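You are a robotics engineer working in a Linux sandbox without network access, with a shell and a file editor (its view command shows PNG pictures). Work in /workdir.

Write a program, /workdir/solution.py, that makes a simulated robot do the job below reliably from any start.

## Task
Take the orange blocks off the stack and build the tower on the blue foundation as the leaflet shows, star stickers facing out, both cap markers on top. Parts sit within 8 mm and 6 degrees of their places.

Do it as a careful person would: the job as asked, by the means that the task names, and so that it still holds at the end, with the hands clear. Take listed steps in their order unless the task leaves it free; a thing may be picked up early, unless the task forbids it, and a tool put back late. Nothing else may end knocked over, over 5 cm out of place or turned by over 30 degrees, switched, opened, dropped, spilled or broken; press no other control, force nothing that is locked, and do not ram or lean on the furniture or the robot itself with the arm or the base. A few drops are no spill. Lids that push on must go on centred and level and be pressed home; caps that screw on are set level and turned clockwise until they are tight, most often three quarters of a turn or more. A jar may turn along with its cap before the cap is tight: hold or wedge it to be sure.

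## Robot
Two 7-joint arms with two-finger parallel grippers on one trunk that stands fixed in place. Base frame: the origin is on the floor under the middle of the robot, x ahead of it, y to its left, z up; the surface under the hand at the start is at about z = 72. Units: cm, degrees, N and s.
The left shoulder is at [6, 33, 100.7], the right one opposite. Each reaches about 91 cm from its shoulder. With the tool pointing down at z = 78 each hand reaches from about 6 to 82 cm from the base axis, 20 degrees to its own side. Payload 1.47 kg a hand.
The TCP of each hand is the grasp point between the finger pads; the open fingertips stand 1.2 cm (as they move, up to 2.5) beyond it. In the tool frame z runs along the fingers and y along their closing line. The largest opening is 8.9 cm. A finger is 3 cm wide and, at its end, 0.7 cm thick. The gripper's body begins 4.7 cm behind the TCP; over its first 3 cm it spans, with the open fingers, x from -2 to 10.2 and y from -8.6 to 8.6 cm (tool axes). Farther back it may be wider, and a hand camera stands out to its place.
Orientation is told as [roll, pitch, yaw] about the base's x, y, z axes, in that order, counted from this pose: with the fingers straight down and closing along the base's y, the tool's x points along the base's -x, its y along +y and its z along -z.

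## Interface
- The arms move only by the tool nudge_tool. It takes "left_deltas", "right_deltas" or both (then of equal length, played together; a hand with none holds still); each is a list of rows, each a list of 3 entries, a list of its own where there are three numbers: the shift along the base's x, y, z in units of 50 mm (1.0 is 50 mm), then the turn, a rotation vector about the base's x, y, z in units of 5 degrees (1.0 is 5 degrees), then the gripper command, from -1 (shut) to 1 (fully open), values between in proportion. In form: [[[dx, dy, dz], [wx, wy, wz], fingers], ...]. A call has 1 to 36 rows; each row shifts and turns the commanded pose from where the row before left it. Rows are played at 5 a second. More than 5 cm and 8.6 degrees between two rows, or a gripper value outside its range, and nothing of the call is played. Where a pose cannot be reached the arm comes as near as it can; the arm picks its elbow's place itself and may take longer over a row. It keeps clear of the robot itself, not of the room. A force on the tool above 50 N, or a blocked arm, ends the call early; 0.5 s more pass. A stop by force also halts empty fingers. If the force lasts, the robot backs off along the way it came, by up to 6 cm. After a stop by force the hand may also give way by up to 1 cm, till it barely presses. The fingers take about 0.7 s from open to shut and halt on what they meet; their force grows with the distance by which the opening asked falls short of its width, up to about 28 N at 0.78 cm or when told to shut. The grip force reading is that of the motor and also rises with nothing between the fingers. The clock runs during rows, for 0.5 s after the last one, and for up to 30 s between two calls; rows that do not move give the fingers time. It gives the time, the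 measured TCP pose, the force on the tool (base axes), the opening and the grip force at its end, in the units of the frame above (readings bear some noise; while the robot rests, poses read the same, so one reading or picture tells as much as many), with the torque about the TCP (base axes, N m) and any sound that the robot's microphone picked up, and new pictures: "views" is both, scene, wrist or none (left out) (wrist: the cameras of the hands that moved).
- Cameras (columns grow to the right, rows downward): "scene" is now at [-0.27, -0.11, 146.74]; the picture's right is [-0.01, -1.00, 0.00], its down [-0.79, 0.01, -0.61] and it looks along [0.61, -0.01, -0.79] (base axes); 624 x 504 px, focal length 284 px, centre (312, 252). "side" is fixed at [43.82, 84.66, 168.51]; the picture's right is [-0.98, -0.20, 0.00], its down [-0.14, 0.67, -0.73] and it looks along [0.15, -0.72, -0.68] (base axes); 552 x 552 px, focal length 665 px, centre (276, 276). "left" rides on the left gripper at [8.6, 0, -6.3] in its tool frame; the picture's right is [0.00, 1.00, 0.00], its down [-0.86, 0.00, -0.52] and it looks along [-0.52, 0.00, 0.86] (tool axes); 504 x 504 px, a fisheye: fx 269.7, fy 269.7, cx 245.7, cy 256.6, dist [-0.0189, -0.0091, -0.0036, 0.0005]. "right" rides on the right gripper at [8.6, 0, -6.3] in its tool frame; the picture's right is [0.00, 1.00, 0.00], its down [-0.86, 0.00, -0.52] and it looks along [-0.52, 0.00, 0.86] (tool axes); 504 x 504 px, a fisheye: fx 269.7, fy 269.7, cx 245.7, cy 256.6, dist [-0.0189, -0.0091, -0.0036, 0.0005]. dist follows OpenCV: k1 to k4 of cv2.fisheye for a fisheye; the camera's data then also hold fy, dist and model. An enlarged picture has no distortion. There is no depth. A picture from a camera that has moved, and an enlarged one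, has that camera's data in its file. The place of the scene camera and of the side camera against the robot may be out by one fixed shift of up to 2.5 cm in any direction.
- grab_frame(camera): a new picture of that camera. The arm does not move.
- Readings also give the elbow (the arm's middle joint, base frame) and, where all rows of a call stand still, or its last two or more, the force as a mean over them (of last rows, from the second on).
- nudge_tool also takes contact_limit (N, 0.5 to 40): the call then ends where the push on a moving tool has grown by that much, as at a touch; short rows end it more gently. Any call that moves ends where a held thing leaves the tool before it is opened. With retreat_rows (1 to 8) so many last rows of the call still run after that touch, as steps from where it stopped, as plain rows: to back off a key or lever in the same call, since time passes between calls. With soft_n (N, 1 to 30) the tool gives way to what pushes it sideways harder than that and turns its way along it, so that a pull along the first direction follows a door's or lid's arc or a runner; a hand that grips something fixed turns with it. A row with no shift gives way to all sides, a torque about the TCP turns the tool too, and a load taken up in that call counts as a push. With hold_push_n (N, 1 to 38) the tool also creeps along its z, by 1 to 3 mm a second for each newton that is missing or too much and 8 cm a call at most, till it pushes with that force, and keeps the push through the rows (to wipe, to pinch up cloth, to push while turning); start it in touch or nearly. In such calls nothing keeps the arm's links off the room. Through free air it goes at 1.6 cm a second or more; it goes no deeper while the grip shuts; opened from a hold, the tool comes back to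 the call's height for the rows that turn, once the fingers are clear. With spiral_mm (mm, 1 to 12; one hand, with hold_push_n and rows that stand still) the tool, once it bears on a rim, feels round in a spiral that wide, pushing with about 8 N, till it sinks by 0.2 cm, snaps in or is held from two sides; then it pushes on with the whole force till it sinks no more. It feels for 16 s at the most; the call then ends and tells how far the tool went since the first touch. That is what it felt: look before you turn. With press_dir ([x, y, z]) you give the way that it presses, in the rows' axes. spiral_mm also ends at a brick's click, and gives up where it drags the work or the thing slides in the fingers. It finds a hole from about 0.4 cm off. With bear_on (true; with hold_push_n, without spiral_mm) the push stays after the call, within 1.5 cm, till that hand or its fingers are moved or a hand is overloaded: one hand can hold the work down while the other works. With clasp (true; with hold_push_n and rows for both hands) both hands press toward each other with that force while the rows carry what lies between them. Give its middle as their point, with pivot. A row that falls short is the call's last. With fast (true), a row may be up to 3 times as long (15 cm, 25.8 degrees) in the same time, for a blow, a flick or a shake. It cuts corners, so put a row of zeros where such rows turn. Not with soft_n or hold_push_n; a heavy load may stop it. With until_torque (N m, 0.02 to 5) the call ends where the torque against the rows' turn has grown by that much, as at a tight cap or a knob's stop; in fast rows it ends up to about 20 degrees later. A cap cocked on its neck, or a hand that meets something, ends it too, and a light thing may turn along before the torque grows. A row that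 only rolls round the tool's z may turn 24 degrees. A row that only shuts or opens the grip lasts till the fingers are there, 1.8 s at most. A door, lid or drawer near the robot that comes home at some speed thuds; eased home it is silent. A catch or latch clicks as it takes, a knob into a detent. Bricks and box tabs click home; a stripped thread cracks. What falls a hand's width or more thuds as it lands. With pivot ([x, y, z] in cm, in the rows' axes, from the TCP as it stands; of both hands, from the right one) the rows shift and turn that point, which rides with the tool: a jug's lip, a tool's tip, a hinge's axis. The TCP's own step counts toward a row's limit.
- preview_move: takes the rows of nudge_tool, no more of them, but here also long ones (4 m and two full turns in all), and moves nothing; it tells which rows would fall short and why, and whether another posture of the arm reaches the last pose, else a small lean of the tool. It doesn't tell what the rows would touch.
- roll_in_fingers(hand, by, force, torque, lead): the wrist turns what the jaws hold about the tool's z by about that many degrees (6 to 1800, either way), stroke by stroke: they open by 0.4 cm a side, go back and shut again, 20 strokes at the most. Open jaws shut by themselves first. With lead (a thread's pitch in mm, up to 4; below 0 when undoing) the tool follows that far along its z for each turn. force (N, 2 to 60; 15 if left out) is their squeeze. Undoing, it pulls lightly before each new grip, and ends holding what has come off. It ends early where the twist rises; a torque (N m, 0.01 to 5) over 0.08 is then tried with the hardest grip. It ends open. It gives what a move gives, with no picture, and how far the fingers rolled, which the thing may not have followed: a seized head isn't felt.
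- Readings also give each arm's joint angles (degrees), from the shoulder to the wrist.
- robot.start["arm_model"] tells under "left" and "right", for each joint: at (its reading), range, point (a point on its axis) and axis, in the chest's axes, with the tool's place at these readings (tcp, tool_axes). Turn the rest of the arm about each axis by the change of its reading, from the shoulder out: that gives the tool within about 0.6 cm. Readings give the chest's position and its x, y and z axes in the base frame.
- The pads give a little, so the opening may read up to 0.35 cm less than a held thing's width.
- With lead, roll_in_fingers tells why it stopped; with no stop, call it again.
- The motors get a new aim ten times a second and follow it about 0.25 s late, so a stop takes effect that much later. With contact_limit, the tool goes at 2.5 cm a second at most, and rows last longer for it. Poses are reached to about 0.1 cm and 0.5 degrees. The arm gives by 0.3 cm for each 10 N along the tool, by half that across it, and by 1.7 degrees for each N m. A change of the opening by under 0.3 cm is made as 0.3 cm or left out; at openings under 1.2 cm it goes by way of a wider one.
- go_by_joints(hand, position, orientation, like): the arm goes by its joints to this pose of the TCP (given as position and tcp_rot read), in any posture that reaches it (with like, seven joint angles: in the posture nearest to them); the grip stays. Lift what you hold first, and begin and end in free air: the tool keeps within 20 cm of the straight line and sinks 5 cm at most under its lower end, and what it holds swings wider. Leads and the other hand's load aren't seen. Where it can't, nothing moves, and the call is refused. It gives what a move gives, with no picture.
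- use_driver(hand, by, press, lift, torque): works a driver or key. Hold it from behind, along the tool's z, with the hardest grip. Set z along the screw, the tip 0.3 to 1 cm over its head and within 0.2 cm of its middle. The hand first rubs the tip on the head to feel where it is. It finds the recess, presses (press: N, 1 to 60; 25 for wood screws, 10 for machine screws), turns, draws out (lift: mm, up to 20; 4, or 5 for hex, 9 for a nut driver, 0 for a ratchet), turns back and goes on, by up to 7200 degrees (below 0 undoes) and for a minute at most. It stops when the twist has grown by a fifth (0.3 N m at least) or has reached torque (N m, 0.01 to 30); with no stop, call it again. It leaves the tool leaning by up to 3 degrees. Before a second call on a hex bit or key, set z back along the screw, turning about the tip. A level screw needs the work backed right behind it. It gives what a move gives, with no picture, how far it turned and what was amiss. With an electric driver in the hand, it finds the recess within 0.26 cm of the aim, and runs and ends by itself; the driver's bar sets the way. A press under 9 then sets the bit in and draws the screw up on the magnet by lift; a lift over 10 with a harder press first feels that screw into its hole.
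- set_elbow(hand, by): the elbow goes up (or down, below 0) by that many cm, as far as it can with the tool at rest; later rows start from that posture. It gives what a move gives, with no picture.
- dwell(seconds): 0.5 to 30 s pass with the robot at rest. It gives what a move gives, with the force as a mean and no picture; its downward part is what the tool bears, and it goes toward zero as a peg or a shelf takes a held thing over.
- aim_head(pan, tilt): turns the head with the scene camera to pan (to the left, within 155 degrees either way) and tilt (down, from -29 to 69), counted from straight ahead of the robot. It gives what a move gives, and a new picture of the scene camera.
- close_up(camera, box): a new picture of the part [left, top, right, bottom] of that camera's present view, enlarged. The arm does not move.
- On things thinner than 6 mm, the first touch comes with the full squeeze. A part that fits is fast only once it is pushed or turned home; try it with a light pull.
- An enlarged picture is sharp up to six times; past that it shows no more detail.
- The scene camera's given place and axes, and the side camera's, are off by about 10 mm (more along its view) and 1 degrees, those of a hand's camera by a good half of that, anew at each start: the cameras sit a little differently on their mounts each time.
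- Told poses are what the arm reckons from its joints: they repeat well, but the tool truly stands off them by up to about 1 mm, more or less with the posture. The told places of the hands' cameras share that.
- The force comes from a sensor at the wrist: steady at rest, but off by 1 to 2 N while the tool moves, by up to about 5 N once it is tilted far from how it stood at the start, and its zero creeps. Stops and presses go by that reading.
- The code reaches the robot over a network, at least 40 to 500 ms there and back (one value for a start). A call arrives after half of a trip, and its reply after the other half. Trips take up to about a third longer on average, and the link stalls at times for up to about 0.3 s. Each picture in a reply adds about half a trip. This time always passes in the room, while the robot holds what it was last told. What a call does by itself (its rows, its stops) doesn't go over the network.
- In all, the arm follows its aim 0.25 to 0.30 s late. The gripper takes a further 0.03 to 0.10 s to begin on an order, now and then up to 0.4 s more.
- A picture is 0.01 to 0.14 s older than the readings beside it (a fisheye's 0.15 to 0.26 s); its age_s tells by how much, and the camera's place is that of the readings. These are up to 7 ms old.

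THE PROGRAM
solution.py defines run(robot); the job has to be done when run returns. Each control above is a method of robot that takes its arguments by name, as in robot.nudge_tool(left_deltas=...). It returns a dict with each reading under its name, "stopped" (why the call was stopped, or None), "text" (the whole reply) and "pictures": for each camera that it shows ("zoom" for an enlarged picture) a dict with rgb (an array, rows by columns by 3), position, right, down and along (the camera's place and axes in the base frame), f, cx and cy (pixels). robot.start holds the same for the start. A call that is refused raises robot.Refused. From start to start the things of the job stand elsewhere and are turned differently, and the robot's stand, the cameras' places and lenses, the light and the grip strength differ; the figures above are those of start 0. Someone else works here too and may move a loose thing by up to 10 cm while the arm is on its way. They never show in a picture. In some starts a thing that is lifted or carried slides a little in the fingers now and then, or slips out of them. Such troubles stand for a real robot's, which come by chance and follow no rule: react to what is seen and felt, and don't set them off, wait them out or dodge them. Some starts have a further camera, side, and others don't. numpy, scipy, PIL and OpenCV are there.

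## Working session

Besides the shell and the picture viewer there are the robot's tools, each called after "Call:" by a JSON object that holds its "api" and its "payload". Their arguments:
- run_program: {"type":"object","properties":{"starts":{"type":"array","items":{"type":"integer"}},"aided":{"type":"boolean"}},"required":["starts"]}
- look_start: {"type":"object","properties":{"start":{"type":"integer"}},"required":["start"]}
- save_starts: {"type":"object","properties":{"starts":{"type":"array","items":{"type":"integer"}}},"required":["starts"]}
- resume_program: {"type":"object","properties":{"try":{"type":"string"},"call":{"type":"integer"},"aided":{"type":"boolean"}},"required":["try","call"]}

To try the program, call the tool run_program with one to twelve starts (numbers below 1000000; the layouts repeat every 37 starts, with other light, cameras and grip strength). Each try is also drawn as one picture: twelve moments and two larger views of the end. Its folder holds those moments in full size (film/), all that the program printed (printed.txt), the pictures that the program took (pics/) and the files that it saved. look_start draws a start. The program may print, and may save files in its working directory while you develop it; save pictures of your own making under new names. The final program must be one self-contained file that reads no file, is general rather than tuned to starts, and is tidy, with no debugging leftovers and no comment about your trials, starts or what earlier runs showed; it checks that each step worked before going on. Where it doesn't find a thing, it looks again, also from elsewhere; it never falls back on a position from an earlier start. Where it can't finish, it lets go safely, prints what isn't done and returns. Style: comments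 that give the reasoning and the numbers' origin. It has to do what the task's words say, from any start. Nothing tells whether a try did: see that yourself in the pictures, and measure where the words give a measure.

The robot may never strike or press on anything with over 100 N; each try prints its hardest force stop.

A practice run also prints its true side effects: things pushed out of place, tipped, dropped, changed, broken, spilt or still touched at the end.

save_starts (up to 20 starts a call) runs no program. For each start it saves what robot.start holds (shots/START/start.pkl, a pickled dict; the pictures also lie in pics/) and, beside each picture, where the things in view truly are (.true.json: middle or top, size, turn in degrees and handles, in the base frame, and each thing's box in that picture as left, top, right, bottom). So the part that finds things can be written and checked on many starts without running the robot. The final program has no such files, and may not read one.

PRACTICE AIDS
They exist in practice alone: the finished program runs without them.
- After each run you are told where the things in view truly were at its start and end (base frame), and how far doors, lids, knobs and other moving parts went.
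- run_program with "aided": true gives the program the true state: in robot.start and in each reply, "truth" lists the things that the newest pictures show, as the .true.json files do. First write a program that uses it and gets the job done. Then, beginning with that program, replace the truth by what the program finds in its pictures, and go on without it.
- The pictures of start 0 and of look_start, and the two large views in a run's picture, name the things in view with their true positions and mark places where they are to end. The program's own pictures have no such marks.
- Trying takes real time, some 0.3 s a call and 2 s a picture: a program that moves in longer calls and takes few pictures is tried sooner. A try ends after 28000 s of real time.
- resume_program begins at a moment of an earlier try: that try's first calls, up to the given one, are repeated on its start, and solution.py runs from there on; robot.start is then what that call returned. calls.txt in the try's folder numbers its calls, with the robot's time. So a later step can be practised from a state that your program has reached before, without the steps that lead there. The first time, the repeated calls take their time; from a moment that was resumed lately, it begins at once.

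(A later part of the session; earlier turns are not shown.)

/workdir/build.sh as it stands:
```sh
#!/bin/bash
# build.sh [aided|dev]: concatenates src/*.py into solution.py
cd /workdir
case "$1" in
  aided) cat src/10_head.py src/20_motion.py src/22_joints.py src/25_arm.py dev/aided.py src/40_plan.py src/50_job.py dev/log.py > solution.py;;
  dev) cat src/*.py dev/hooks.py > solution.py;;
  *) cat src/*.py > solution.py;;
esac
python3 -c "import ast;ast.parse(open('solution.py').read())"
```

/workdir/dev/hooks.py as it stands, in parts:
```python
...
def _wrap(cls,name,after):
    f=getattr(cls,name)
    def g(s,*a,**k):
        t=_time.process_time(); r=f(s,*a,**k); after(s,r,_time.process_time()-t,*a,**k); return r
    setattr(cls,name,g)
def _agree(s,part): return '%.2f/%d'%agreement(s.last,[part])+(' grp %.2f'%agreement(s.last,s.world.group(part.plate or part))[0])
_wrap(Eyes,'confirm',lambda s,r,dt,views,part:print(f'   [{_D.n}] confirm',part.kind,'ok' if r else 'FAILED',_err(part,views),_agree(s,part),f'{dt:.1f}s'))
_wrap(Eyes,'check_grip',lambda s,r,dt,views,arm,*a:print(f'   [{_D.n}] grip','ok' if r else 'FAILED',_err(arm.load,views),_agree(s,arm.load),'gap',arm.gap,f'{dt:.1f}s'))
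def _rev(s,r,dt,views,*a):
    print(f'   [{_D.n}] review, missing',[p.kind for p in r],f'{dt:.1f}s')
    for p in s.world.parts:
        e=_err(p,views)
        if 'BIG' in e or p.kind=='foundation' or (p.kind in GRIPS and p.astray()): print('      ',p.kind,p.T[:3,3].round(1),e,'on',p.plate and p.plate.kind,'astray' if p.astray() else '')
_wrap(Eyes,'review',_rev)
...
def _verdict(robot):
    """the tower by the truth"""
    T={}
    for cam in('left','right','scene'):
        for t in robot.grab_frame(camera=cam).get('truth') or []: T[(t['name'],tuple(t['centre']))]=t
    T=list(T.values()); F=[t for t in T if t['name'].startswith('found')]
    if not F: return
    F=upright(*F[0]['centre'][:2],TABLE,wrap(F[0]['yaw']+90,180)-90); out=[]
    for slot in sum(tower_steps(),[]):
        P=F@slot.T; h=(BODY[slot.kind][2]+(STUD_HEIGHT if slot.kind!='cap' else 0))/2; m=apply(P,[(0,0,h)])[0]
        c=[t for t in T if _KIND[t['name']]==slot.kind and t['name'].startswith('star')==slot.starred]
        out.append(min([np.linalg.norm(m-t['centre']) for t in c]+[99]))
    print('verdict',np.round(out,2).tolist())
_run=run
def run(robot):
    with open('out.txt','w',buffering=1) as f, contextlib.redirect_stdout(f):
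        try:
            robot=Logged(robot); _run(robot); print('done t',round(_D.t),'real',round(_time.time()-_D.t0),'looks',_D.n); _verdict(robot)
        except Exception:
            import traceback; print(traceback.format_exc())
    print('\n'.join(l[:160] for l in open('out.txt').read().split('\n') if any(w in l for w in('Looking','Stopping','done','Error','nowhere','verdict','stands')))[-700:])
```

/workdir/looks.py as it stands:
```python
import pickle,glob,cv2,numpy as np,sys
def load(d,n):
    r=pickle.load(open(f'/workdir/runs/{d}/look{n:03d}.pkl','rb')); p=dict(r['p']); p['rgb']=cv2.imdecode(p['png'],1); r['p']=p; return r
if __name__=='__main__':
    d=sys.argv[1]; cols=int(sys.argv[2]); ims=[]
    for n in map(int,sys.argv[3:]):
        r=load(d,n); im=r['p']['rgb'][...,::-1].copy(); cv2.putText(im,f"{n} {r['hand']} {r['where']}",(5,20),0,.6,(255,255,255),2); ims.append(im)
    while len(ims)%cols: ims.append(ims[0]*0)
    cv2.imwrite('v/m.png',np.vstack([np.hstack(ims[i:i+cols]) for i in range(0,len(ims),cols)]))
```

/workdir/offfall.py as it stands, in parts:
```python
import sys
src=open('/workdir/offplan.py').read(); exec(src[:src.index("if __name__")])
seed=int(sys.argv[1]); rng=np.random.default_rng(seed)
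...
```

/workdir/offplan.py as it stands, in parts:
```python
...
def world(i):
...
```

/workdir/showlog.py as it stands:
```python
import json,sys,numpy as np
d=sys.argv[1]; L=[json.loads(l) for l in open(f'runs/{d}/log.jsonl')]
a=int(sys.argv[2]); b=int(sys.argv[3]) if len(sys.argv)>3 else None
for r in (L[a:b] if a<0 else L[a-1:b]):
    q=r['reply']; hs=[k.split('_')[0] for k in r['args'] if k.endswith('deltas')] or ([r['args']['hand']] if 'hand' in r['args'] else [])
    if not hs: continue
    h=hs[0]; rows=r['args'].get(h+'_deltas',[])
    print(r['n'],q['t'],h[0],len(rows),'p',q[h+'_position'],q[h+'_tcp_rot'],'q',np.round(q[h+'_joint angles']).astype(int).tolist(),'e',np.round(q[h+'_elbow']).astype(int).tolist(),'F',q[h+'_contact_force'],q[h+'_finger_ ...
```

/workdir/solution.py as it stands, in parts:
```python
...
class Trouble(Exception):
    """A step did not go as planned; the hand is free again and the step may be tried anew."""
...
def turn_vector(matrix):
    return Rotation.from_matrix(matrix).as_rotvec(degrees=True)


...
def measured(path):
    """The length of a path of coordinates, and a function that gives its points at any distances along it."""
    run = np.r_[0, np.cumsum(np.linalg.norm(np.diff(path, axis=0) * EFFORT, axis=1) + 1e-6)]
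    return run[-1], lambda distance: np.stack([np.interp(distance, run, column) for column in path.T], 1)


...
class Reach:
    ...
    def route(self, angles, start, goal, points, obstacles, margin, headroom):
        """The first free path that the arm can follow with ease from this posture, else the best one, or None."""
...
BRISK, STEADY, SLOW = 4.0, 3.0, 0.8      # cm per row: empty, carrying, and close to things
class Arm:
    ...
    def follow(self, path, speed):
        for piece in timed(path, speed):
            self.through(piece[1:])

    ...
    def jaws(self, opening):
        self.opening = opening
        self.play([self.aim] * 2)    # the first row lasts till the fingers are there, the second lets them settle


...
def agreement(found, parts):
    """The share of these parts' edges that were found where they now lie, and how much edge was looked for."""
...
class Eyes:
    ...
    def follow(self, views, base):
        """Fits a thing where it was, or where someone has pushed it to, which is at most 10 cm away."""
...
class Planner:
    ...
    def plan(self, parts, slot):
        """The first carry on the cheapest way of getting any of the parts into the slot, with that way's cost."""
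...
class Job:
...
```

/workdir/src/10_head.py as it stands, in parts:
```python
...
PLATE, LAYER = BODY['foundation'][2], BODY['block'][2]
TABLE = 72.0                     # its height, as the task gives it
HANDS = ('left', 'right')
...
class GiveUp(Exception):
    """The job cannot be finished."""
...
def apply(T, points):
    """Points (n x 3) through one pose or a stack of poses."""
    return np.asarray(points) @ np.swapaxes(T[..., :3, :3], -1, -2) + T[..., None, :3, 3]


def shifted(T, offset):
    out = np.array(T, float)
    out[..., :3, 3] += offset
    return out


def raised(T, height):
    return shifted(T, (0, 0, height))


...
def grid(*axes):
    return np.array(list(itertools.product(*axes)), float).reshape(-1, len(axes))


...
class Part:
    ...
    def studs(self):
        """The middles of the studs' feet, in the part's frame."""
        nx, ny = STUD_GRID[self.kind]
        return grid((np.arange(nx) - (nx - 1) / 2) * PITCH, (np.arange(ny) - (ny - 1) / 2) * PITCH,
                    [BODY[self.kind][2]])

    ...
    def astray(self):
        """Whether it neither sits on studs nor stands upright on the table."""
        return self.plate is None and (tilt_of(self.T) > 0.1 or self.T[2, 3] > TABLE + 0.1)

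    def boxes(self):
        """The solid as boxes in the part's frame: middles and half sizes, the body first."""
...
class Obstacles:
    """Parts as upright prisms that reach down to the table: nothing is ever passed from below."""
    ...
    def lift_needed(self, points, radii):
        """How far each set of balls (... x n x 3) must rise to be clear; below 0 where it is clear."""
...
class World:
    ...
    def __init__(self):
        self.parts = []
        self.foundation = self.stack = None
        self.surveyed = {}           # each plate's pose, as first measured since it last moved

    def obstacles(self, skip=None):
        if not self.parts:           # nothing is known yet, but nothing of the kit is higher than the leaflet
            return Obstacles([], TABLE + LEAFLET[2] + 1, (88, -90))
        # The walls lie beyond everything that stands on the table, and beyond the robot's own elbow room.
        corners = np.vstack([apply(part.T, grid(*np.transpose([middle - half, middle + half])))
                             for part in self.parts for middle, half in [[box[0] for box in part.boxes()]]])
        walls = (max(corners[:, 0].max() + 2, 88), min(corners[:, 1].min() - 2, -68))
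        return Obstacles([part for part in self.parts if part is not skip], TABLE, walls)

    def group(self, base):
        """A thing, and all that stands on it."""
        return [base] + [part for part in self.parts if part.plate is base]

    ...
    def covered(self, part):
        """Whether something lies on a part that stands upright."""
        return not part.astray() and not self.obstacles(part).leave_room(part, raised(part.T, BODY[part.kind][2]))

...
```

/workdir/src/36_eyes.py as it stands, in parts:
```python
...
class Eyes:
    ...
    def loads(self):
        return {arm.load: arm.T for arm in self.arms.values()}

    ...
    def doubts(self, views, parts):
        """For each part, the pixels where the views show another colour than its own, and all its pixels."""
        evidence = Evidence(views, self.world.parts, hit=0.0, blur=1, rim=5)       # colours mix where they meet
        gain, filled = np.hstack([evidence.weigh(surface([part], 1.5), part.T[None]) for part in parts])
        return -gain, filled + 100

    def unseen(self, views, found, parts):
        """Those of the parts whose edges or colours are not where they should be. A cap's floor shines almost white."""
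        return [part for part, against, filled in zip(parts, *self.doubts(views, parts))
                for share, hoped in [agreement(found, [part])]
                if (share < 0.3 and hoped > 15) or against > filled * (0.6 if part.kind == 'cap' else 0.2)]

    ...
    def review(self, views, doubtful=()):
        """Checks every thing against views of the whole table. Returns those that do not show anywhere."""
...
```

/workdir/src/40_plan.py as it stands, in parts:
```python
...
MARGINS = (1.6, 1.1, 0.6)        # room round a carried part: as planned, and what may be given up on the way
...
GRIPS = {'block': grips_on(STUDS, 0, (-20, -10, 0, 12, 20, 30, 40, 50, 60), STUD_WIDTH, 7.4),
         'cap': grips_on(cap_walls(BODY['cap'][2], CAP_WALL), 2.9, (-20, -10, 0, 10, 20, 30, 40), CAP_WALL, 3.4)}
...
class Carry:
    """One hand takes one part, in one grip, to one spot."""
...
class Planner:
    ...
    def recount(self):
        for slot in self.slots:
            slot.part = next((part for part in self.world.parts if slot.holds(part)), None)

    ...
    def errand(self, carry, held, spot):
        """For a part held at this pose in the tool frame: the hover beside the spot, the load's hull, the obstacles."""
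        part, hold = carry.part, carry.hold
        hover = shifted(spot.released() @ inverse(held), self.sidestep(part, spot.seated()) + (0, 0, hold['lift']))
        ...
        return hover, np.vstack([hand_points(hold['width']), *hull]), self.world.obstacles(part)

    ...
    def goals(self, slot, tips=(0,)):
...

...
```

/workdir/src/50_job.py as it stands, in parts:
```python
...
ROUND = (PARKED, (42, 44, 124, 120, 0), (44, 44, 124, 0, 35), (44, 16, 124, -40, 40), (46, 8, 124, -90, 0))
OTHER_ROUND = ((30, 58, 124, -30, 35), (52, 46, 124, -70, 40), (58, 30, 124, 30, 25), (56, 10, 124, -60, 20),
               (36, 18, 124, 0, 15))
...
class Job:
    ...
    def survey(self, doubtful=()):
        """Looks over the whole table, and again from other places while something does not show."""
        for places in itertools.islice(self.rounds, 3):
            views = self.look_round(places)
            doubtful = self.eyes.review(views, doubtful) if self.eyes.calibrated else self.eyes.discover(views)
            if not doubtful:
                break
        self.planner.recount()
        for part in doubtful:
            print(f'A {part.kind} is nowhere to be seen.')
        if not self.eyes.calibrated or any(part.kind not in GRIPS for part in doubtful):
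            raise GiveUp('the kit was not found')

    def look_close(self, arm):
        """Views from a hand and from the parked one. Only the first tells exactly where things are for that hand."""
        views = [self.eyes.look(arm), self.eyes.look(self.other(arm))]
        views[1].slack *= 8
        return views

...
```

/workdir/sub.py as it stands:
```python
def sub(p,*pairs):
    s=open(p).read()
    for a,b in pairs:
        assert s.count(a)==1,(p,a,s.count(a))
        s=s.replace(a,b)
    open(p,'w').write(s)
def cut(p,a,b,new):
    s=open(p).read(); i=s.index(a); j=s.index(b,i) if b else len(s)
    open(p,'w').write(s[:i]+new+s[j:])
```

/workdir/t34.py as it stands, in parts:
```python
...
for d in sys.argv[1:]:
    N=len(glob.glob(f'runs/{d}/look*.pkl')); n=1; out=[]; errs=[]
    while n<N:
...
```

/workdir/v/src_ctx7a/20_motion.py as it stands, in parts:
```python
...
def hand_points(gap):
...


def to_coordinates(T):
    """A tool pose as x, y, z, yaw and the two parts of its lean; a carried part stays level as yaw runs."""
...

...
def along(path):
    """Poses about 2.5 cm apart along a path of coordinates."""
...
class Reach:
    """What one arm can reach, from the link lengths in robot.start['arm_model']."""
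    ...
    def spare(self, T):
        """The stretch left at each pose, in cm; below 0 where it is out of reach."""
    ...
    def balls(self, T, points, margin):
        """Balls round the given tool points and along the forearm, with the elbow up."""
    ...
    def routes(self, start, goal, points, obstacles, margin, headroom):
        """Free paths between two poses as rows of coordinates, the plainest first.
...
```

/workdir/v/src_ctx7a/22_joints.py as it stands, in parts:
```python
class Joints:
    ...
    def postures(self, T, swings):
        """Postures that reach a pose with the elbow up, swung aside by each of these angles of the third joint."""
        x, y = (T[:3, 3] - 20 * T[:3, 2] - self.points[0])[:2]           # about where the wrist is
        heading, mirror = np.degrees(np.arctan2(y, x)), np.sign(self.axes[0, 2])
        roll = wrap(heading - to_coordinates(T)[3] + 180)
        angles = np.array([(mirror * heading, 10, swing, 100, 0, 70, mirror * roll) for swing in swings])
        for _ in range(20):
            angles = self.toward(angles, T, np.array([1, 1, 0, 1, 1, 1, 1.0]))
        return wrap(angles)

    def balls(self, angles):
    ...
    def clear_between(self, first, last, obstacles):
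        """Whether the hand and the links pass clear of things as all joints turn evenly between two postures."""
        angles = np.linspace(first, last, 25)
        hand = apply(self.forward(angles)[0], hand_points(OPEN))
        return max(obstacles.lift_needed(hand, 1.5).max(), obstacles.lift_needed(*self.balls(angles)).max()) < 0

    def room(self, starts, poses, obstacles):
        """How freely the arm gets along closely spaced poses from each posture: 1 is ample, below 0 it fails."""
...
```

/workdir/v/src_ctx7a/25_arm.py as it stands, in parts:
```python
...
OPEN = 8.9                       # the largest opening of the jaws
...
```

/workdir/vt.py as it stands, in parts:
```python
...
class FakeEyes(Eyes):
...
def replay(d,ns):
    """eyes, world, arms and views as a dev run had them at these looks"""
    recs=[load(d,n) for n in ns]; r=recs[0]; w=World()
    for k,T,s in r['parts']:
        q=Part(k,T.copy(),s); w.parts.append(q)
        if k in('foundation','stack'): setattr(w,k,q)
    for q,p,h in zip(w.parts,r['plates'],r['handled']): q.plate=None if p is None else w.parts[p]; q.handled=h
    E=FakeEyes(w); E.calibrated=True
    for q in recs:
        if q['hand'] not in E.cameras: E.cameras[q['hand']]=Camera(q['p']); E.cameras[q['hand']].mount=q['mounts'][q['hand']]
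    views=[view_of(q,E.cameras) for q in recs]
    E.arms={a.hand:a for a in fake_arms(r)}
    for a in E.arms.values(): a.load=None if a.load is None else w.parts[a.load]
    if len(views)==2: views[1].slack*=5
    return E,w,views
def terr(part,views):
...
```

```bash
cd /workdir && cat > t35.py <<'E'
"""doubt ratios for right and wrong poses"""
from vt import *
import collections
R=collections.defaultdict(list)
for d in sys.argv[1:]:
    N=len(glob.glob(f'runs/{d}/look*.pkl')); n=11
    while n<N:
        r=load(d,n)
        if r['where'].startswith('look_close'):
            if n%3==0 or 1:
                what=r['where'].split('/')[1]
                E,w,views=replay(d,(n,n+1)); arm=E.arms[views[0].hand]
                p=arm.load or min([p for p in w.parts if p.kind in GRIPS],key=lambda p:np.linalg.norm(apply(p.T,p.studs() if p.kind=='block' else [(0,0,9.4)])-(arm.T[:3,3]+8*arm.T[:3,2]),axis=1).min())
                if np.linalg.norm(terr(p,views)[:3])<.6 and (p.kind=='cap' or n%6==1):
                    a,f=E.doubts(views,[p]); R['close',p.kind,'right'].append(a[0]/f[0])
                    if p.plate is None and not arm.load:
                        p.T=shifted(p.T,(3,2,0)); a,f=E.doubts(views,[p]); R['close',p.kind,'off'].append(a[0]/f[0])
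            n+=2
        else:
            E,w,views=replay(d,range(n,n+10)); n+=10
            for p in w.parts:
                if p.kind in GRIPS and not w.covered(p) and not p.astray() and np.linalg.norm(terr(p,views)[:3])<.6:
                    a,f=E.doubts(views,[p]); R['survey',p.kind,'right'].append(a[0]/f[0])
                    T=p.T; p.T=shifted(T,(2.5,1.5,0)) if p.kind=='cap' else raised(T,LAYER); a,f=E.doubts(views,[p]); R['survey',p.kind,'off'].append(a[0]/f[0]); p.T=T
for k in sorted(R): print(k,len(R[k]),np.percentile(R[k],[0,5,50,95,100]))
E
export OMP_NUM_THREADS=1; (timeout 570 python3 t35.py 017_start{86,87,88,89,90,91} > v/f1.txt 2>&1 &  timeout 570 python3 t35.py 017_start{92,93,94,95,96,97} > v/f2.txt 2>&1; wait); cat v/f1.txt v/f2.txt
```

```text
Traceback (most recent call last):
  File "/workdir/t35.py", line 20, in <module>
    E,w,views=replay(d,range(n,n+10)); n+=10
              ~~~~~~^^^^^^^^^^^^^^^^^
  File "/workdir/vt.py", line 83, in replay
    recs=[load(d,n) for n in ns]; r=recs[0]; w=World()
          ~~~~^^^^^
  File "/workdir/looks.py", line 3, in load
    r=pickle.load(open(f'/workdir/runs/{d}/look{n:03d}.pkl','rb')); p=dict(r['p']); p['rgb']=cv2.imdecode(p['png'],1); r['p']=p; return r
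                  ~~~~^^^^^^^^^^^^^^^^^^^^^^^^^^^^^^^^^^^^^^^^^^^
FileNotFoundError: [Errno 2] No such file or directory: '/workdir/runs/017_start86/look097.pkl'
Traceback (most recent call last):
  File "/workdir/t35.py", line 20, in <module>
    E,w,views=replay(d,range(n,n+10)); n+=10
              ~~~~~~^^^^^^^^^^^^^^^^^
  File "/workdir/vt.py", line 83, in replay
    recs=[load(d,n) for n in ns]; r=recs[0]; w=World()
          ~~~~^^^^^
  File "/workdir/looks.py", line 3, in load
    r=pickle.load(open(f'/workdir/runs/{d}/look{n:03d}.pkl','rb')); p=dict(r['p']); p['rgb']=cv2.imdecode(p['png'],1); r['p']=p; return r
                  ~~~~^^^^^^^^^^^^^^^^^^^^^^^^^^^^^^^^^^^^^^^^^^^
FileNotFoundError: [Errno 2] No such file or directory: '/workdir/runs/017_start95/look092.pkl'
```

```bash
cd /workdir && python3 - <<'E'
from sub import *
sub('t35.py',("E,w,views=replay(d,range(n,n+10)); n+=10","""m=n
            while m<=N and m<n+10 and load(d,m)['where'].startswith('look_round'): m+=1
            if m-n<10: print(d,n,m-n,'views')
            E,w,views=replay(d,range(n,m)); n=m"""))
E
export OMP_NUM_THREADS=1; (timeout 570 python3 t35.py 017_start{86,87,88,89,90,91} > v/f1.txt 2>&1 &  timeout 570 python3 t35.py 017_start{92,93,94,95,96,97} > v/f2.txt 2>&1; wait); cat v/f1.txt v/f2.txt; grep -h refused runs/017*/out.txt | sort | uniq -c | cut -c1-260
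```

```text
017_start86 91 6 views
('close', 'block', 'right') 64 [0.   0.   0.01 0.05 0.11]
('close', 'cap', 'off') 17 [0.15 0.17 0.38 0.45 0.5 ]
('close', 'cap', 'right') 43 [0.   0.   0.   0.04 0.08]
('survey', 'block', 'off') 70 [0.   0.15 0.3  0.44 0.49]
('survey', 'block', 'right') 70 [ 0.    0.   -0.    0.01  0.01]
('survey', 'cap', 'off') 35 [0.12 0.15 0.23 0.27 0.27]
('survey', 'cap', 'right') 35 [ 0.   -0.    0.    0.    0.01]
017_start95 83 9 views
('close', 'block', 'right') 58 [ 0.   -0.    0.01  0.11  0.13]
('close', 'cap', 'off') 14 [0.24 0.25 0.36 0.51 0.53]
('close', 'cap', 'right') 38 [ 0.   -0.   -0.    0.04  0.14]
('survey', 'block', 'off') 39 [0.03 0.11 0.32 0.41 0.42]
('survey', 'block', 'right') 39 [ 0.   -0.    0.    0.    0.02]
('survey', 'cap', 'off') 26 [0.13 0.15 0.22 0.3  0.3 ]
('survey', 'cap', 'right') 26 [0.   0.   0.   0.01 0.01]
```

```bash
cd /workdir && python3 - <<'E'
from sub import *
sub('src/36_eyes.py',
('''        """Those of the parts whose edges or colours are not where they should be. A cap's floor shines almost white."""
''','''        """Those of the parts whose edges or colours are not where they should be. Highlights upset a single view more."""
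'''),
("(0.6 if part.kind == 'cap' else 0.2)]","(0.1 if len(views) > 2 else 0.25)]"))
E
python3 showlog.py 017_start86 262 282 | cut -c1-220; python3 showlog.py 017_start95 240 262 | cut -c1-220
```

```text
262 612.9 r 4 p [65.51, -15.64, 124.0] [0.0, 29.8, 174.9] q [20, 13, 2, 66, -14, 74, 27] e [17, -29, 128] F [0.5, -0.1, -0.7] 3.43 []
263 616.2 r 0 p [33.99, -44.04, 125.98] [-0.1, 44.8, -120.0] q [-57, -23, -1, 101, 45, 118, -101] e [2, -28, 130] F [0.2, -0.4, -0.7] 3.43 []
264 618.0 l 2 p [33.99, 44.02, 126.02] [0.2, 45.0, 120.3] q [-57, -23, -1, 101, 45, 118, -101] e [2, 28, 130] F [-0.8, 0.2, 0.7] 8.88 []
265 619.1 l 0 p [30.0, 57.97, 124.01] [0.1, 35.1, 150.1] q [-72, -20, 0, 99, 36, 106, -93] e [4, 28, 130] F [-0.8, 0.8, 0.4] 8.88 []
267 621.8 l 0 p [51.94, 46.1, 124.02] [0.0, 40.2, 110.1] q [-36, 9, 0, 69, 41, 110, -95] e [14, 39, 129] F [-0.5, -0.1, 0.6] 8.88 []
269 626.5 l 0 p [57.95, 30.06, 123.92] [-0.1, 24.9, -150.2] q [-6, -2, 16, 82, -15, 81, 40] e [10, 32, 130] F [-0.4, 0.5, -0.1] 8.88 []
271 629.4 l 0 p [56.02, 10.05, 123.96] [-0.1, 19.9, 120.2] q [17, 10, 3, 66, 12, 90, -39] e [16, 30, 129] F [-0.3, 0.2, 0.3] 8.88 []
273 632.7 l 0 p [36.03, 18.03, 123.95] [0.2, 15.0, -180.0] q [31, -30, 1, 103, -7, 94, 30] e [-3, 38, 129] F [-0.4, 0.2, 0.1] 8.88 []
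275 636.5 l 0 p [33.97, 44.02, 125.98] [0.0, 45.0, 120.2] q [-57, -23, -1, 101, 45, 118, -101] e [2, 27, 130] F [-0.5, 0.1, 0.7] 8.88 []
276 638.0 r 2 p [33.99, -44.02, 125.98] [-0.2, 45.1, -120.1] q [-56, -23, -1, 101, 45, 118, -101] e [2, -28, 130] F [0.2, -0.2, -0.9] 8.88 []
277 640.8 r 0 p [42.02, -36.01, 127.98] [0.2, -0.1, -179.9] q [-8, -8, 2, 71, 0, 117, -5] e [7, -33, 130] F [0.2, -0.3, -0.3] 8.88 []
278 643.6 r 0 p [52.0, -46.02, 123.97] [0.1, 40.2, -109.8] q [-34, 9, -3, 69, 42, 110, -96] e [14, -39, 129] F [0.1, -0.1, -0.6] 8.88 []
241 613.3 l 0 p [57.93, 30.04, 124.02] [0.0, 24.8, -150.2] q [-6, -2, 16, 82, -15, 81, 39] e [10, 32, 130] F [-1.1, -1.6, -1.4] 8.83 []
243 616.5 l 0 p [55.92, 10.08, 123.99] [-0.1, 20.0, 120.1] q [18, 9, 1, 66, 13, 90, -39] e [15, 30, 129] F [0.3, -0.8, -1.6] 8.83 []
245 620.4 l 0 p [36.07, 17.98, 123.99] [-0.2, 15.0, 180.0] q [31, -30, 1, 102, -7, 94, 30] e [-2, 38, 129] F [-0.5, -1.3, -1.4] 8.83 []
247 624.7 l 0 p [34.04, 44.0, 126.02] [0.1, 45.2, 120.0] q [-56, -23, -1, 101, 45, 118, -101] e [2, 28, 130] F [1.5, -0.3, -3.0] 8.83 []
248 626.4 r 2 p [34.01, -43.99, 126.01] [-0.2, 45.0, -119.9] q [-57, -23, -1, 101, 45, 118, -101] e [2, -28, 130] F [0.0, -0.1, -0.1] 8.88 []
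249 627.8 r 0 p [32.84, -51.05, 124.9] [-1.1, 40.1, -135.9] q [-60, -22, -3, 100, 40, 111, -96] e [3, -28, 130] F [0.2, -0.2, 0.0] 8.88 []
250 630.7 r 0 p [42.04, -36.0, 127.98] [0.0, -0.2, 179.8] q [-8, -7, 3, 71, 0, 117, -5] e [8, -33, 130] F [0.5, 0.2, 0.0] 8.88 []
251 633.6 r 0 p [52.07, -46.05, 124.02] [0.2, 40.1, -109.9] q [-35, 9, -2, 69, 41, 110, -95] e [14, -39, 129] F [0.0, -0.1, -0.4] 8.88 []
253 638.0 r 0 p [58.02, -29.97, 124.04] [0.1, 24.9, 149.8] q [-4, -2, 14, 81, -16, 81, 40] e [10, -32, 130] F [0.1, -0.4, 0.3] 8.88 []
255 641.2 r 0 p [55.98, -9.92, 124.04] [-0.2, 20.1, -120.0] q [18, 10, 1, 65, 13, 90, -39] e [16, -30, 129] F [0.5, 0.1, -0.1] 8.88 []
257 644.3 r 0 p [35.94, -17.96, 123.97] [0.1, 15.3, 180.0] q [31, -30, 1, 103, -8, 94, 31] e [-3, -38, 129] F [0.3, 0.2, 0.0] 8.88 []
259 656.8 r 0 p [34.01, -44.0, 125.98] [0.1, 44.8, -120.0] q [-57, -23, 0, 101, 45, 118, -101] e [2, -27, 130] F [0.1, -0.1, -0.2] 8.88 []
```

```bash
cd /workdir && cat > t36.py <<'E'
from vt import *
E,w,views=replay('017_start86',(96,)); a=E.arms['right']; st=pickle.load(open('shots/12/start.pkl','rb')); R=Reach(st,'right'); J=R.joints; o=w.obstacles()
print(o.walls,o.top,a.angles,[(p.kind,p.T[:3,3].round(0)) for p in w.parts if p.kind=='leaflet'])
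print(o.lift_needed(apply(a.T,hand_points(OPEN)),1.5),o.lift_needed(*J.balls(a.angles)),J.balls(a.angles)[0].min(0))
E
python3 t36.py
```

```text
(np.float64(99.33752771171909), -68) 115.0 [-34.4   9.2  -2.6  69.2  41.5 109.7 -95.5] [('leaflet', array([ 88., -44.,  72.]))]
99.0 -50.757675 [ 11.6  -60.68 128.76]
```

```bash
cd /workdir && python3 - <<'E'
from sub import *
sub('src/10_head.py',
("""        self.surveyed = {} ""","""        self.walls = (88, -68)       # x ahead and y to the right: at the least, the robot's own elbow room
        self.surveyed = {} """))
cut('src/10_head.py',"        # The walls lie beyond everything","    def group(self",'''        return Obstacles([part for part in self.parts if part is not skip], TABLE, self.walls)

    def note_walls(self):
        """The walls lie beyond everything that has been seen on the table."""
        corners = np.vstack([apply(part.T, middle + half * grid(*[(-1, 1)] * 3))
                             for part in self.parts for middle, half in zip(*part.boxes())])
        self.walls = (max(corners[:, 0].max() + 2.5, self.walls[0]), min(corners[:, 1].min() - 2.5, self.walls[1]))

''')
sub('src/50_job.py',("""        self.planner.recount()
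        for part in doubtful:
            print(f'A {part.kind} is nowhere to be seen.')
        if not self.eyes.calibrated or any(part.kind not in GRIPS for part in doubtful):
            raise GiveUp('the kit was not found')
""","""        self.planner.recount()
        for part in doubtful:
            print(f'A {part.kind} is nowhere to be seen.')
        if not self.eyes.calibrated or any(part.kind not in GRIPS for part in doubtful):
            raise GiveUp('the kit was not found')
        self.world.note_walls()
"""),
("((30, 58, 124, -30, 35), (52, 46, 124, -70, 40),","((30, 52, 124, -30, 35), (52, 42, 124, -70, 40),"))
sub('src/22_joints.py',("angles = np.linspace(first, last, 25)","angles = np.linspace(first, last, 25)[3:]          # wherever the arm is now, it may leave"))
sub('offplan.py',("    return w\n","    w.note_walls(); w.surveyed={p:p.T for p in (w.stack,w.foundation)}\n    return w\n"))
sub('vt.py',("    E=FakeEyes(w); E.calibrated=True\n","    E=FakeEyes(w); E.calibrated=True\n    if w.parts: w.note_walls()\n"))
E
python3 showlog.py 017_start87 281 296 | cut -c1-200
cat > t36.py <<'E'
from vt import *
import json
E,w,views=replay('017_start87',(103,)); a=E.arms['right']; st=pickle.load(open('shots/13/start.pkl','rb')); R=Reach(st,'right'); J=R.joints
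P=Planner(w,{h:Reach(st,h) for h in HANDS}); P.recount(); cap=a.load
print(w.walls,cap.T[:3,3],a.angles)
slot=P.slots[-2]
for spot in P.goals(slot):
    c=Carry('right',cap,GRIPS['cap'][GRIPS['cap']['lean'][:,0]==0][0],spot)
    hover,hull,o=P.errand(c,a.held,spot)
    print(to_coordinates(hover),R.spare(hover),[[round(J.room(a.angles[None],along(p),o)[0],2) for p in itertools.islice(R.routes(a.T,hover,hull,o,m,1.5),12)] for m in MARGINS])
E
python3 t36.py
```

```text
282 734.8 r 0 p [51.23, -62.87, 117.2] [0.0, 0.0, -54.4] q [-31, 20, -4, 56, 2, 104, -160] e [19, -41, 126] F [0.1, -0.1, -0.4] 7.41 []
283 737.8 r 11 p [52.26, -63.59, 89.08] [0.0, 0.1, -54.6] q [-34, 20, 0, 103, 0, 56, -159] e [19, -41, 126] F [0.3, 0.2, -0.4] 3.39 []
286 744.5 r 19 p [52.4, -63.68, 80.97] [0.0, 0.1, -54.1] q [-34, 28, 1, 107, 0, 45, -159] e [21, -43, 124] F [0.5, 0.2, -0.5] 3.39 []
287 746.0 r 2 p [52.41, -63.69, 81.0] [0.1, 0.0, -54.1] q [-34, 28, 1, 107, 0, 45, -159] e [21, -43, 124] F [0.6, 0.1, -0.4] 0.82 []
288 747.9 r 5 p [52.39, -63.6, 84.7] [0.1, 0.0, -54.1] q [-34, 24, 1, 106, 0, 50, -159] e [20, -42, 125] F [0.1, 0.3, -1.4] 0.82 []
289 749.3 r 3 p [53.71, -62.66, 84.64] [0.0, 0.1, -54.1] q [-33, 25, 1, 104, -1, 51, -157] e [20, -42, 125] F [0.1, 0.3, -1.4] 0.82 []
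290 752.3 r 10 p [53.69, -62.74, 85.19] [0.1, 0.0, -54.1] q [-34, 25, 2, 104, -1, 52, -157] e [20, -42, 125] F [0.1, 0.0, -1.5] 0.82 []
293 757.8 r 16 p [52.45, -63.77, 80.98] [0.1, 0.0, -54.1] q [-35, 28, 2, 107, -1, 45, -159] e [21, -43, 124] F [0.0, 0.3, -0.4] 0.82 ["stopped in row 16 (right hand): the force on the tool changed by 
294 759.4 r 2 p [52.34, -63.73, 80.99] [0.1, 0.0, -54.1] q [-35, 28, 2, 107, -1, 45, -159] e [21, -43, 124] F [0.2, 0.2, -0.5] 3.43 []
295 761.8 r 8 p [52.37, -63.68, 89.12] [0.1, 0.0, -54.1] q [-35, 20, 2, 103, -1, 56, -159] e [19, -42, 126] F [0.2, 0.4, -0.7] 3.39 []
(np.float64(89.92843118105975), np.float64(-93.9912426051034)) [ 50.47 -64.98  76.19] [ -33.5   24.7    1.7  103.9   -0.8   51.5 -157.4]
[ 50.51 -31.27 118.8  173.79   0.1    0.  ] 7.773072855584218 [[np.float64(0.97), np.float64(0.97), np.float64(0.97), np.float64(0.97), np.float64(0.97), np.float64(0.97), np.float64(0.97), np.float64(0.97), np.float64(0.97), np.float64(0.97), np.float64(0.97), np.float64(0.97)], [np.float64(0.97), np.float64(0.97), np.float64(0.97), np.float64(0.97), np.float64(0.97), np.float64(0.97), np.float64(0.97), np.float64(0.97), np.float64(0.97), np.float64(0.97), np.float64(0.97), np.float64(0.97)], [np.float64(0.97), np.float64(0.97), np.float64(0.97), np.float64(0.97), np.float64(0.97), np.float64(0.97), np.float64(0.97), np.float64(0.97), np.float64(0.97), np.float64(0.97), np.float64(0.97), np.float64(0.97)]]
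[ 54.9  -27.88 118.8  -96.21   0.1   -0.  ] 4.69417412335217 [[np.float64(0.96), np.float64(0.96), np.float64(0.96), np.float64(0.96), np.float64(0.97), np.float64(0.97), np.float64(0.97), np.float64(0.97), np.float64(0.97), np.float64(0.97), np.float64(0.97), np.float64(0.97)], [np.float64(0.96), np.float64(0.96), np.float64(0.96), np.float64(0.97), np.float64(0.97), np.float64(0.97), np.float64(0.97), np.float64(0.97), np.float64(0.97), np.float64(0.97), np.float64(0.97), np.float64(0.97)], [np.float64(0.97), np.float64(0.97), np.float64(0.97), np.float64(0.97), np.float64(0.97), np.float64(0.97), np.float64(0.97), np.float64(0.97), np.float64(0.97), np.float64(0.97), np.float64(0.97), np.float64(0.97)]]
[ 51.51 -23.49 118.8   -6.21   0.1    0.  ] 6.499735069233935 [[], [], []]
[ 47.12 -26.88 118.8   83.79   0.1   -0.  ] 9.638439400398795 [[np.float64(0.97), np.float64(0.97), np.float64(0.97), np.float64(0.97), np.float64(0.97), np.float64(0.97), np.float64(0.97), np.float64(0.97), np.float64(0.97), np.float64(0.97), np.float64(0.97), np.float64(0.97)], [np.float64(0.97), np.float64(0.97), np.float64(0.97), np.float64(0.97), np.float64(0.97), np.float64(0.97), np.float64(0.97), np.float64(0.97), np.float64(0.97), np.float64(0.97), np.float64(0.97), np.float64(0.97)], [np.float64(0.97), np.float64(0.97), np.float64(0.97), np.float64(0.97), np.float64(0.97), np.float64(0.97), np.float64(0.97), np.float64(0.97), np.float64(0.97), np.float64(0.97), np.float64(0.97), np.float64(0.97)]]
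```

```bash
cd /workdir && cat > t37.py <<'E'
"""replays all surveys of dev runs: t37.py RUN..."""
from vt import *
for d in sys.argv[1:]:
    N=len(glob.glob(f'runs/{d}/look*.pkl')); n=11; out=[]
    while n<N:
        if not load(d,n)['where'].startswith('look_round'): n+=1; continue
        m=n
        while m<=N and m<n+10 and load(d,m)['where'].startswith('look_round'): m+=1
        E,w,views=replay(d,range(n,m)); t0=time.time()
        lost=[p for p in w.parts if p.kind in GRIPS and p.astray()]
        missing=E.review(views,lost); s=f'{n}({len(lost)} lost {time.time()-t0:.0f}s)'+''.join(' MISSING '+p.kind for p in missing)
        for p in w.parts:
            if p.kind in GRIPS:
                e=terr(p,views)
                if np.linalg.norm(e[:3])>.55 or abs(e[4]-e[5])>4 or (p.astray()): s+=f' {p.kind}:{np.linalg.norm(e[:3]):.1f}/{e[4]:.0f}/{e[5]:.0f}'
        out.append(s); n=m
    print(d,'; '.join(out),flush=True)
E
export OMP_NUM_THREADS=1; (timeout 570 python3 t37.py 017_start{91,94,90,93,96,87} 016_start{77,78} > v/f1.txt 2>&1 &  timeout 570 python3 t37.py 016_start{84,79} 017_start{97,86,88} > v/f2.txt 2>&1; wait); cat v/f1.txt v/f2.txt
```

```text
017_start91 55(0 lost 10s); 69(1 lost 20s); 99(0 lost 11s); 117(0 lost 10s); 129(1 lost 28s); 163(0 lost 7s)
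017_start94 25(1 lost 20s); 37(1 lost 20s); 75(1 lost 24s); 111(0 lost 12s); 127(0 lost 8s)
017_start90 13(1 lost 23s); 43(1 lost 23s); 61(1 lost 22s); 109(0 lost 10s); 137(0 lost 7s)
017_start93 19(0 lost 9s); 79(1 lost 26s); 113(0 lost 7s)
017_start96 19(0 lost 10s); 101(0 lost 7s)
017_start87 13(0 lost 12s); 43(1 lost 20s); 107(0 lost 9s); 129(0 lost 6s)
016_start77 11(0 lost 7s) cap:91.0/0/0; 62(1 lost 22s); 108(0 lost 10s); 118(0 lost 10s)
016_start78 49(0 lost 10s); 101(0 lost 8s)
```

```bash
cd /workdir && cat > slips.py <<'E'
import json,glob,sys,numpy as np
for d in sorted(glob.glob('runs/01[5-9]_*')+glob.glob('runs/02*')):
    try: L=[json.loads(l) for l in open(d+'/log.jsonl')]
    except FileNotFoundError: continue
    for k,r in enumerate(L):
        s=r['reply'].get('stopped') or ''
        if 'left the tool' in s:
            h='left' if 'left_deltas' in r['args'] else 'right'
            j=k
            while not (L[j]['call']=='nudge_tool' and len(L[j]['args'].get(h+'_deltas',[]))==2 and np.abs(L[j]['args'][h+'_deltas'][0][0]).sum()==0 and L[j]['args'][h+'_deltas'][0][2]==-1): j-=1
            a,b=L[j]['reply'],r['reply']
            print(d[5:],'call',r['n'],'since grip',k-j,'calls %.1fs'%(b['t']-a['t']),'moved',np.round(np.subtract(b[h+'_position'],a[h+'_position']),0),'gap',a[h+'_finger_gap'],s[:22])
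E
python3 slips.py
```

```text
015_start50 call 77 since grip 1 calls 1.8s moved [0. 0. 4.] gap 5.33 stopped in row 5 (left
015_start51 call 193 since grip 1 calls 1.6s moved [-0. -0.  4.] gap 5.28 stopped in row 5 (left
015_start68 call 165 since grip 3 calls 5.9s moved [ 1. -5. 13.] gap 5.33 stopped in row 7 (righ
015_start71 call 163 since grip 1 calls 1.7s moved [0. 0. 4.] gap 5.36 stopped in row 5 (righ
016_start77 call 175 since grip 1 calls 1.8s moved [ 0. -0.  3.] gap 5.28 stopped in row 5 (left
016_start79 call 149 since grip 3 calls 5.5s moved [  1. -14.   6.] gap 5.28 stopped in row 9 (left
016_start84 call 35 since grip 7 calls 21.7s moved [ 15. -46.  -6.] gap 5.32 stopped in row 14 (rig
016_start84 call 119 since grip 1 calls 2.0s moved [ 0. -0.  4.] gap 5.28 stopped in row 5 (left
016_start84 call 714 since grip 1 calls 2.5s moved [ -4. -14.   2.] gap 5.28 stopped in row 8 (left
016_start84 call 867 since grip 1 calls 1.5s moved [-0. -0.  4.] gap 5.32 stopped in row 5 (righ
016_start84 call 915 since grip 1 calls 1.9s moved [0. 0. 4.] gap 5.28 stopped in row 5 (righ
017_start87 call 112 since grip 1 calls 1.6s moved [ 0. -0.  4.] gap 5.26 stopped in row 5 (left
017_start90 call 29 since grip 1 calls 1.5s moved [-0.  0.  4.] gap 5.24 stopped in row 5 (righ
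017_start90 call 116 since grip 1 calls 2.1s moved [ -5. -16.   0.] gap 5.28 stopped in row 9 (left
017_start90 call 166 since grip 1 calls 1.6s moved [-0. -0.  4.] gap 5.32 stopped in row 5 (righ
017_start91 call 337 since grip 3 calls 3.9s moved [ 2. -0.  4.] gap 5.28 stopped in row 1 (left
017_start93 call 216 since grip 2 calls 2.3s moved [-0.  0.  4.] gap 5.32 stopped in row 1 (righ
017_start94 call 65 since grip 1 calls 2.1s moved [-0.  0.  4.] gap 5.24 stopped in row 5 (left
017_start94 call 66 since grip 2 calls 2.9s moved [0. 0. 4.] gap 5.24 stopped in row 1 (left
017_start94 call 98 since grip 1 calls 2.0s moved [-0.  0.  4.] gap 5.24 stopped in row 5 (left
```

```bash
cd /workdir && python3 - <<'E'
from sub import *
sub('dev/hooks.py',
("""def _agree(s,part): return '%.2f/%d'%agreement(s.last,[part])+(' grp %.2f'%agreement(s.last,s.world.group(part.plate or part))[0])
""","""_wrap(Eyes,'choose',lambda s,r,*a:setattr(s,'last',r))
def _agree(s,part): return '%.2f/%d'%agreement(s.last,[part])+(' grp %.2f'%agreement(s.last,s.world.group(part.plate or part))[0])
"""),
("'astray' if p.astray() else '')","'astray' if p.astray() else '',turn_vector(p.T[:3,:3]).round(0) if p.astray() else '')"))
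open('dev/sabotage.py','w').write('''
# ---- sabotage: lets go of some loads on their way
_bring=Job.bring
class _S: rng=None; n=0; plan=None
def _bring2(s,arm,carry,spot):
    if _S.rng is None:
        _S.rng=np.random.default_rng(int(abs(s.world.foundation.T[0,3])*1000)); _S.plan={'block':int(_S.rng.integers(1,11)),'cap':int(_S.rng.integers(1,3))}
    kind=carry.part.kind
    if not carry.rough and not getattr(carry,'seen',0):
        carry.seen=1; _S.plan[kind]-=1
        if _S.plan[kind]==0:
            hover,hull,obstacles=s.planner.errand(carry,arm.held,spot)
            path=arm.reach.route(arm.angles,arm.aim,hover,hull,obstacles,1.1,1.5)
            if path is not None:
                length,at=measured(path); share=_S.rng.uniform(.12,.6)
                arm.follow(at(np.linspace(0,share*length,40)),STEADY)
                print(f'SABOTAGE {kind} at',carry.part.T[:3,3].round(1),f'share {share:.2f}'); arm.load=None; arm.jaws(carry.hold['opening'])
                raise Trouble('sabotage')
    return _bring(s,arm,carry,spot)
Job.bring=_bring2
''')
sub('build.sh',("  *) cat","  sab) cat src/*.py dev/hooks.py dev/sabotage.py > solution.py;;\n  *) cat"))
E
export OMP_NUM_THREADS=1; (timeout 570 python3 mock0.py 3 13 20 > v/f1.txt 2>&1 &  timeout 570 python3 mock0.py 34 25 > v/f2.txt 2>&1; wait); cat v/f1.txt v/f2.txt; ./build.sh sab
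```

```text
3 ['The tower stands as the leaflet shows.'] t 581 calls 219 looks 132
13 ['The tower stands as the leaflet shows.'] t 610 calls 229 looks 138
20 ['The tower stands as the leaflet shows.'] t 585 calls 219 looks 132
34 ['The tower stands as the leaflet shows.'] t 557 calls 216 looks 132
25 ['The tower stands as the leaflet shows.'] t 605 calls 231 looks 138
```

```bash
cd /workdir && python3 - <<'E'
from sub import *
sub('dev/hooks.py',("    print('verdict',np.round(out,2).tolist())","""    st=[bool(np.dot((np.cos(np.radians(t['yaw'])),np.sin(np.radians(t['yaw']))),np.subtract(t['centre'][:2],F[:2,3]))>4) for t in T if t['name'].startswith('star')]
    print('verdict',np.round(out,2).tolist(),st)"""),
("('Looking','Stopping',","('SABO','Looking','Stopping',"))
E
./build.sh sab; ls runs/017_start86 | grep -v look
```

```text
calls.txt
film
film.png
log.jsonl
out.txt
pics
printed.txt
solution.py
```

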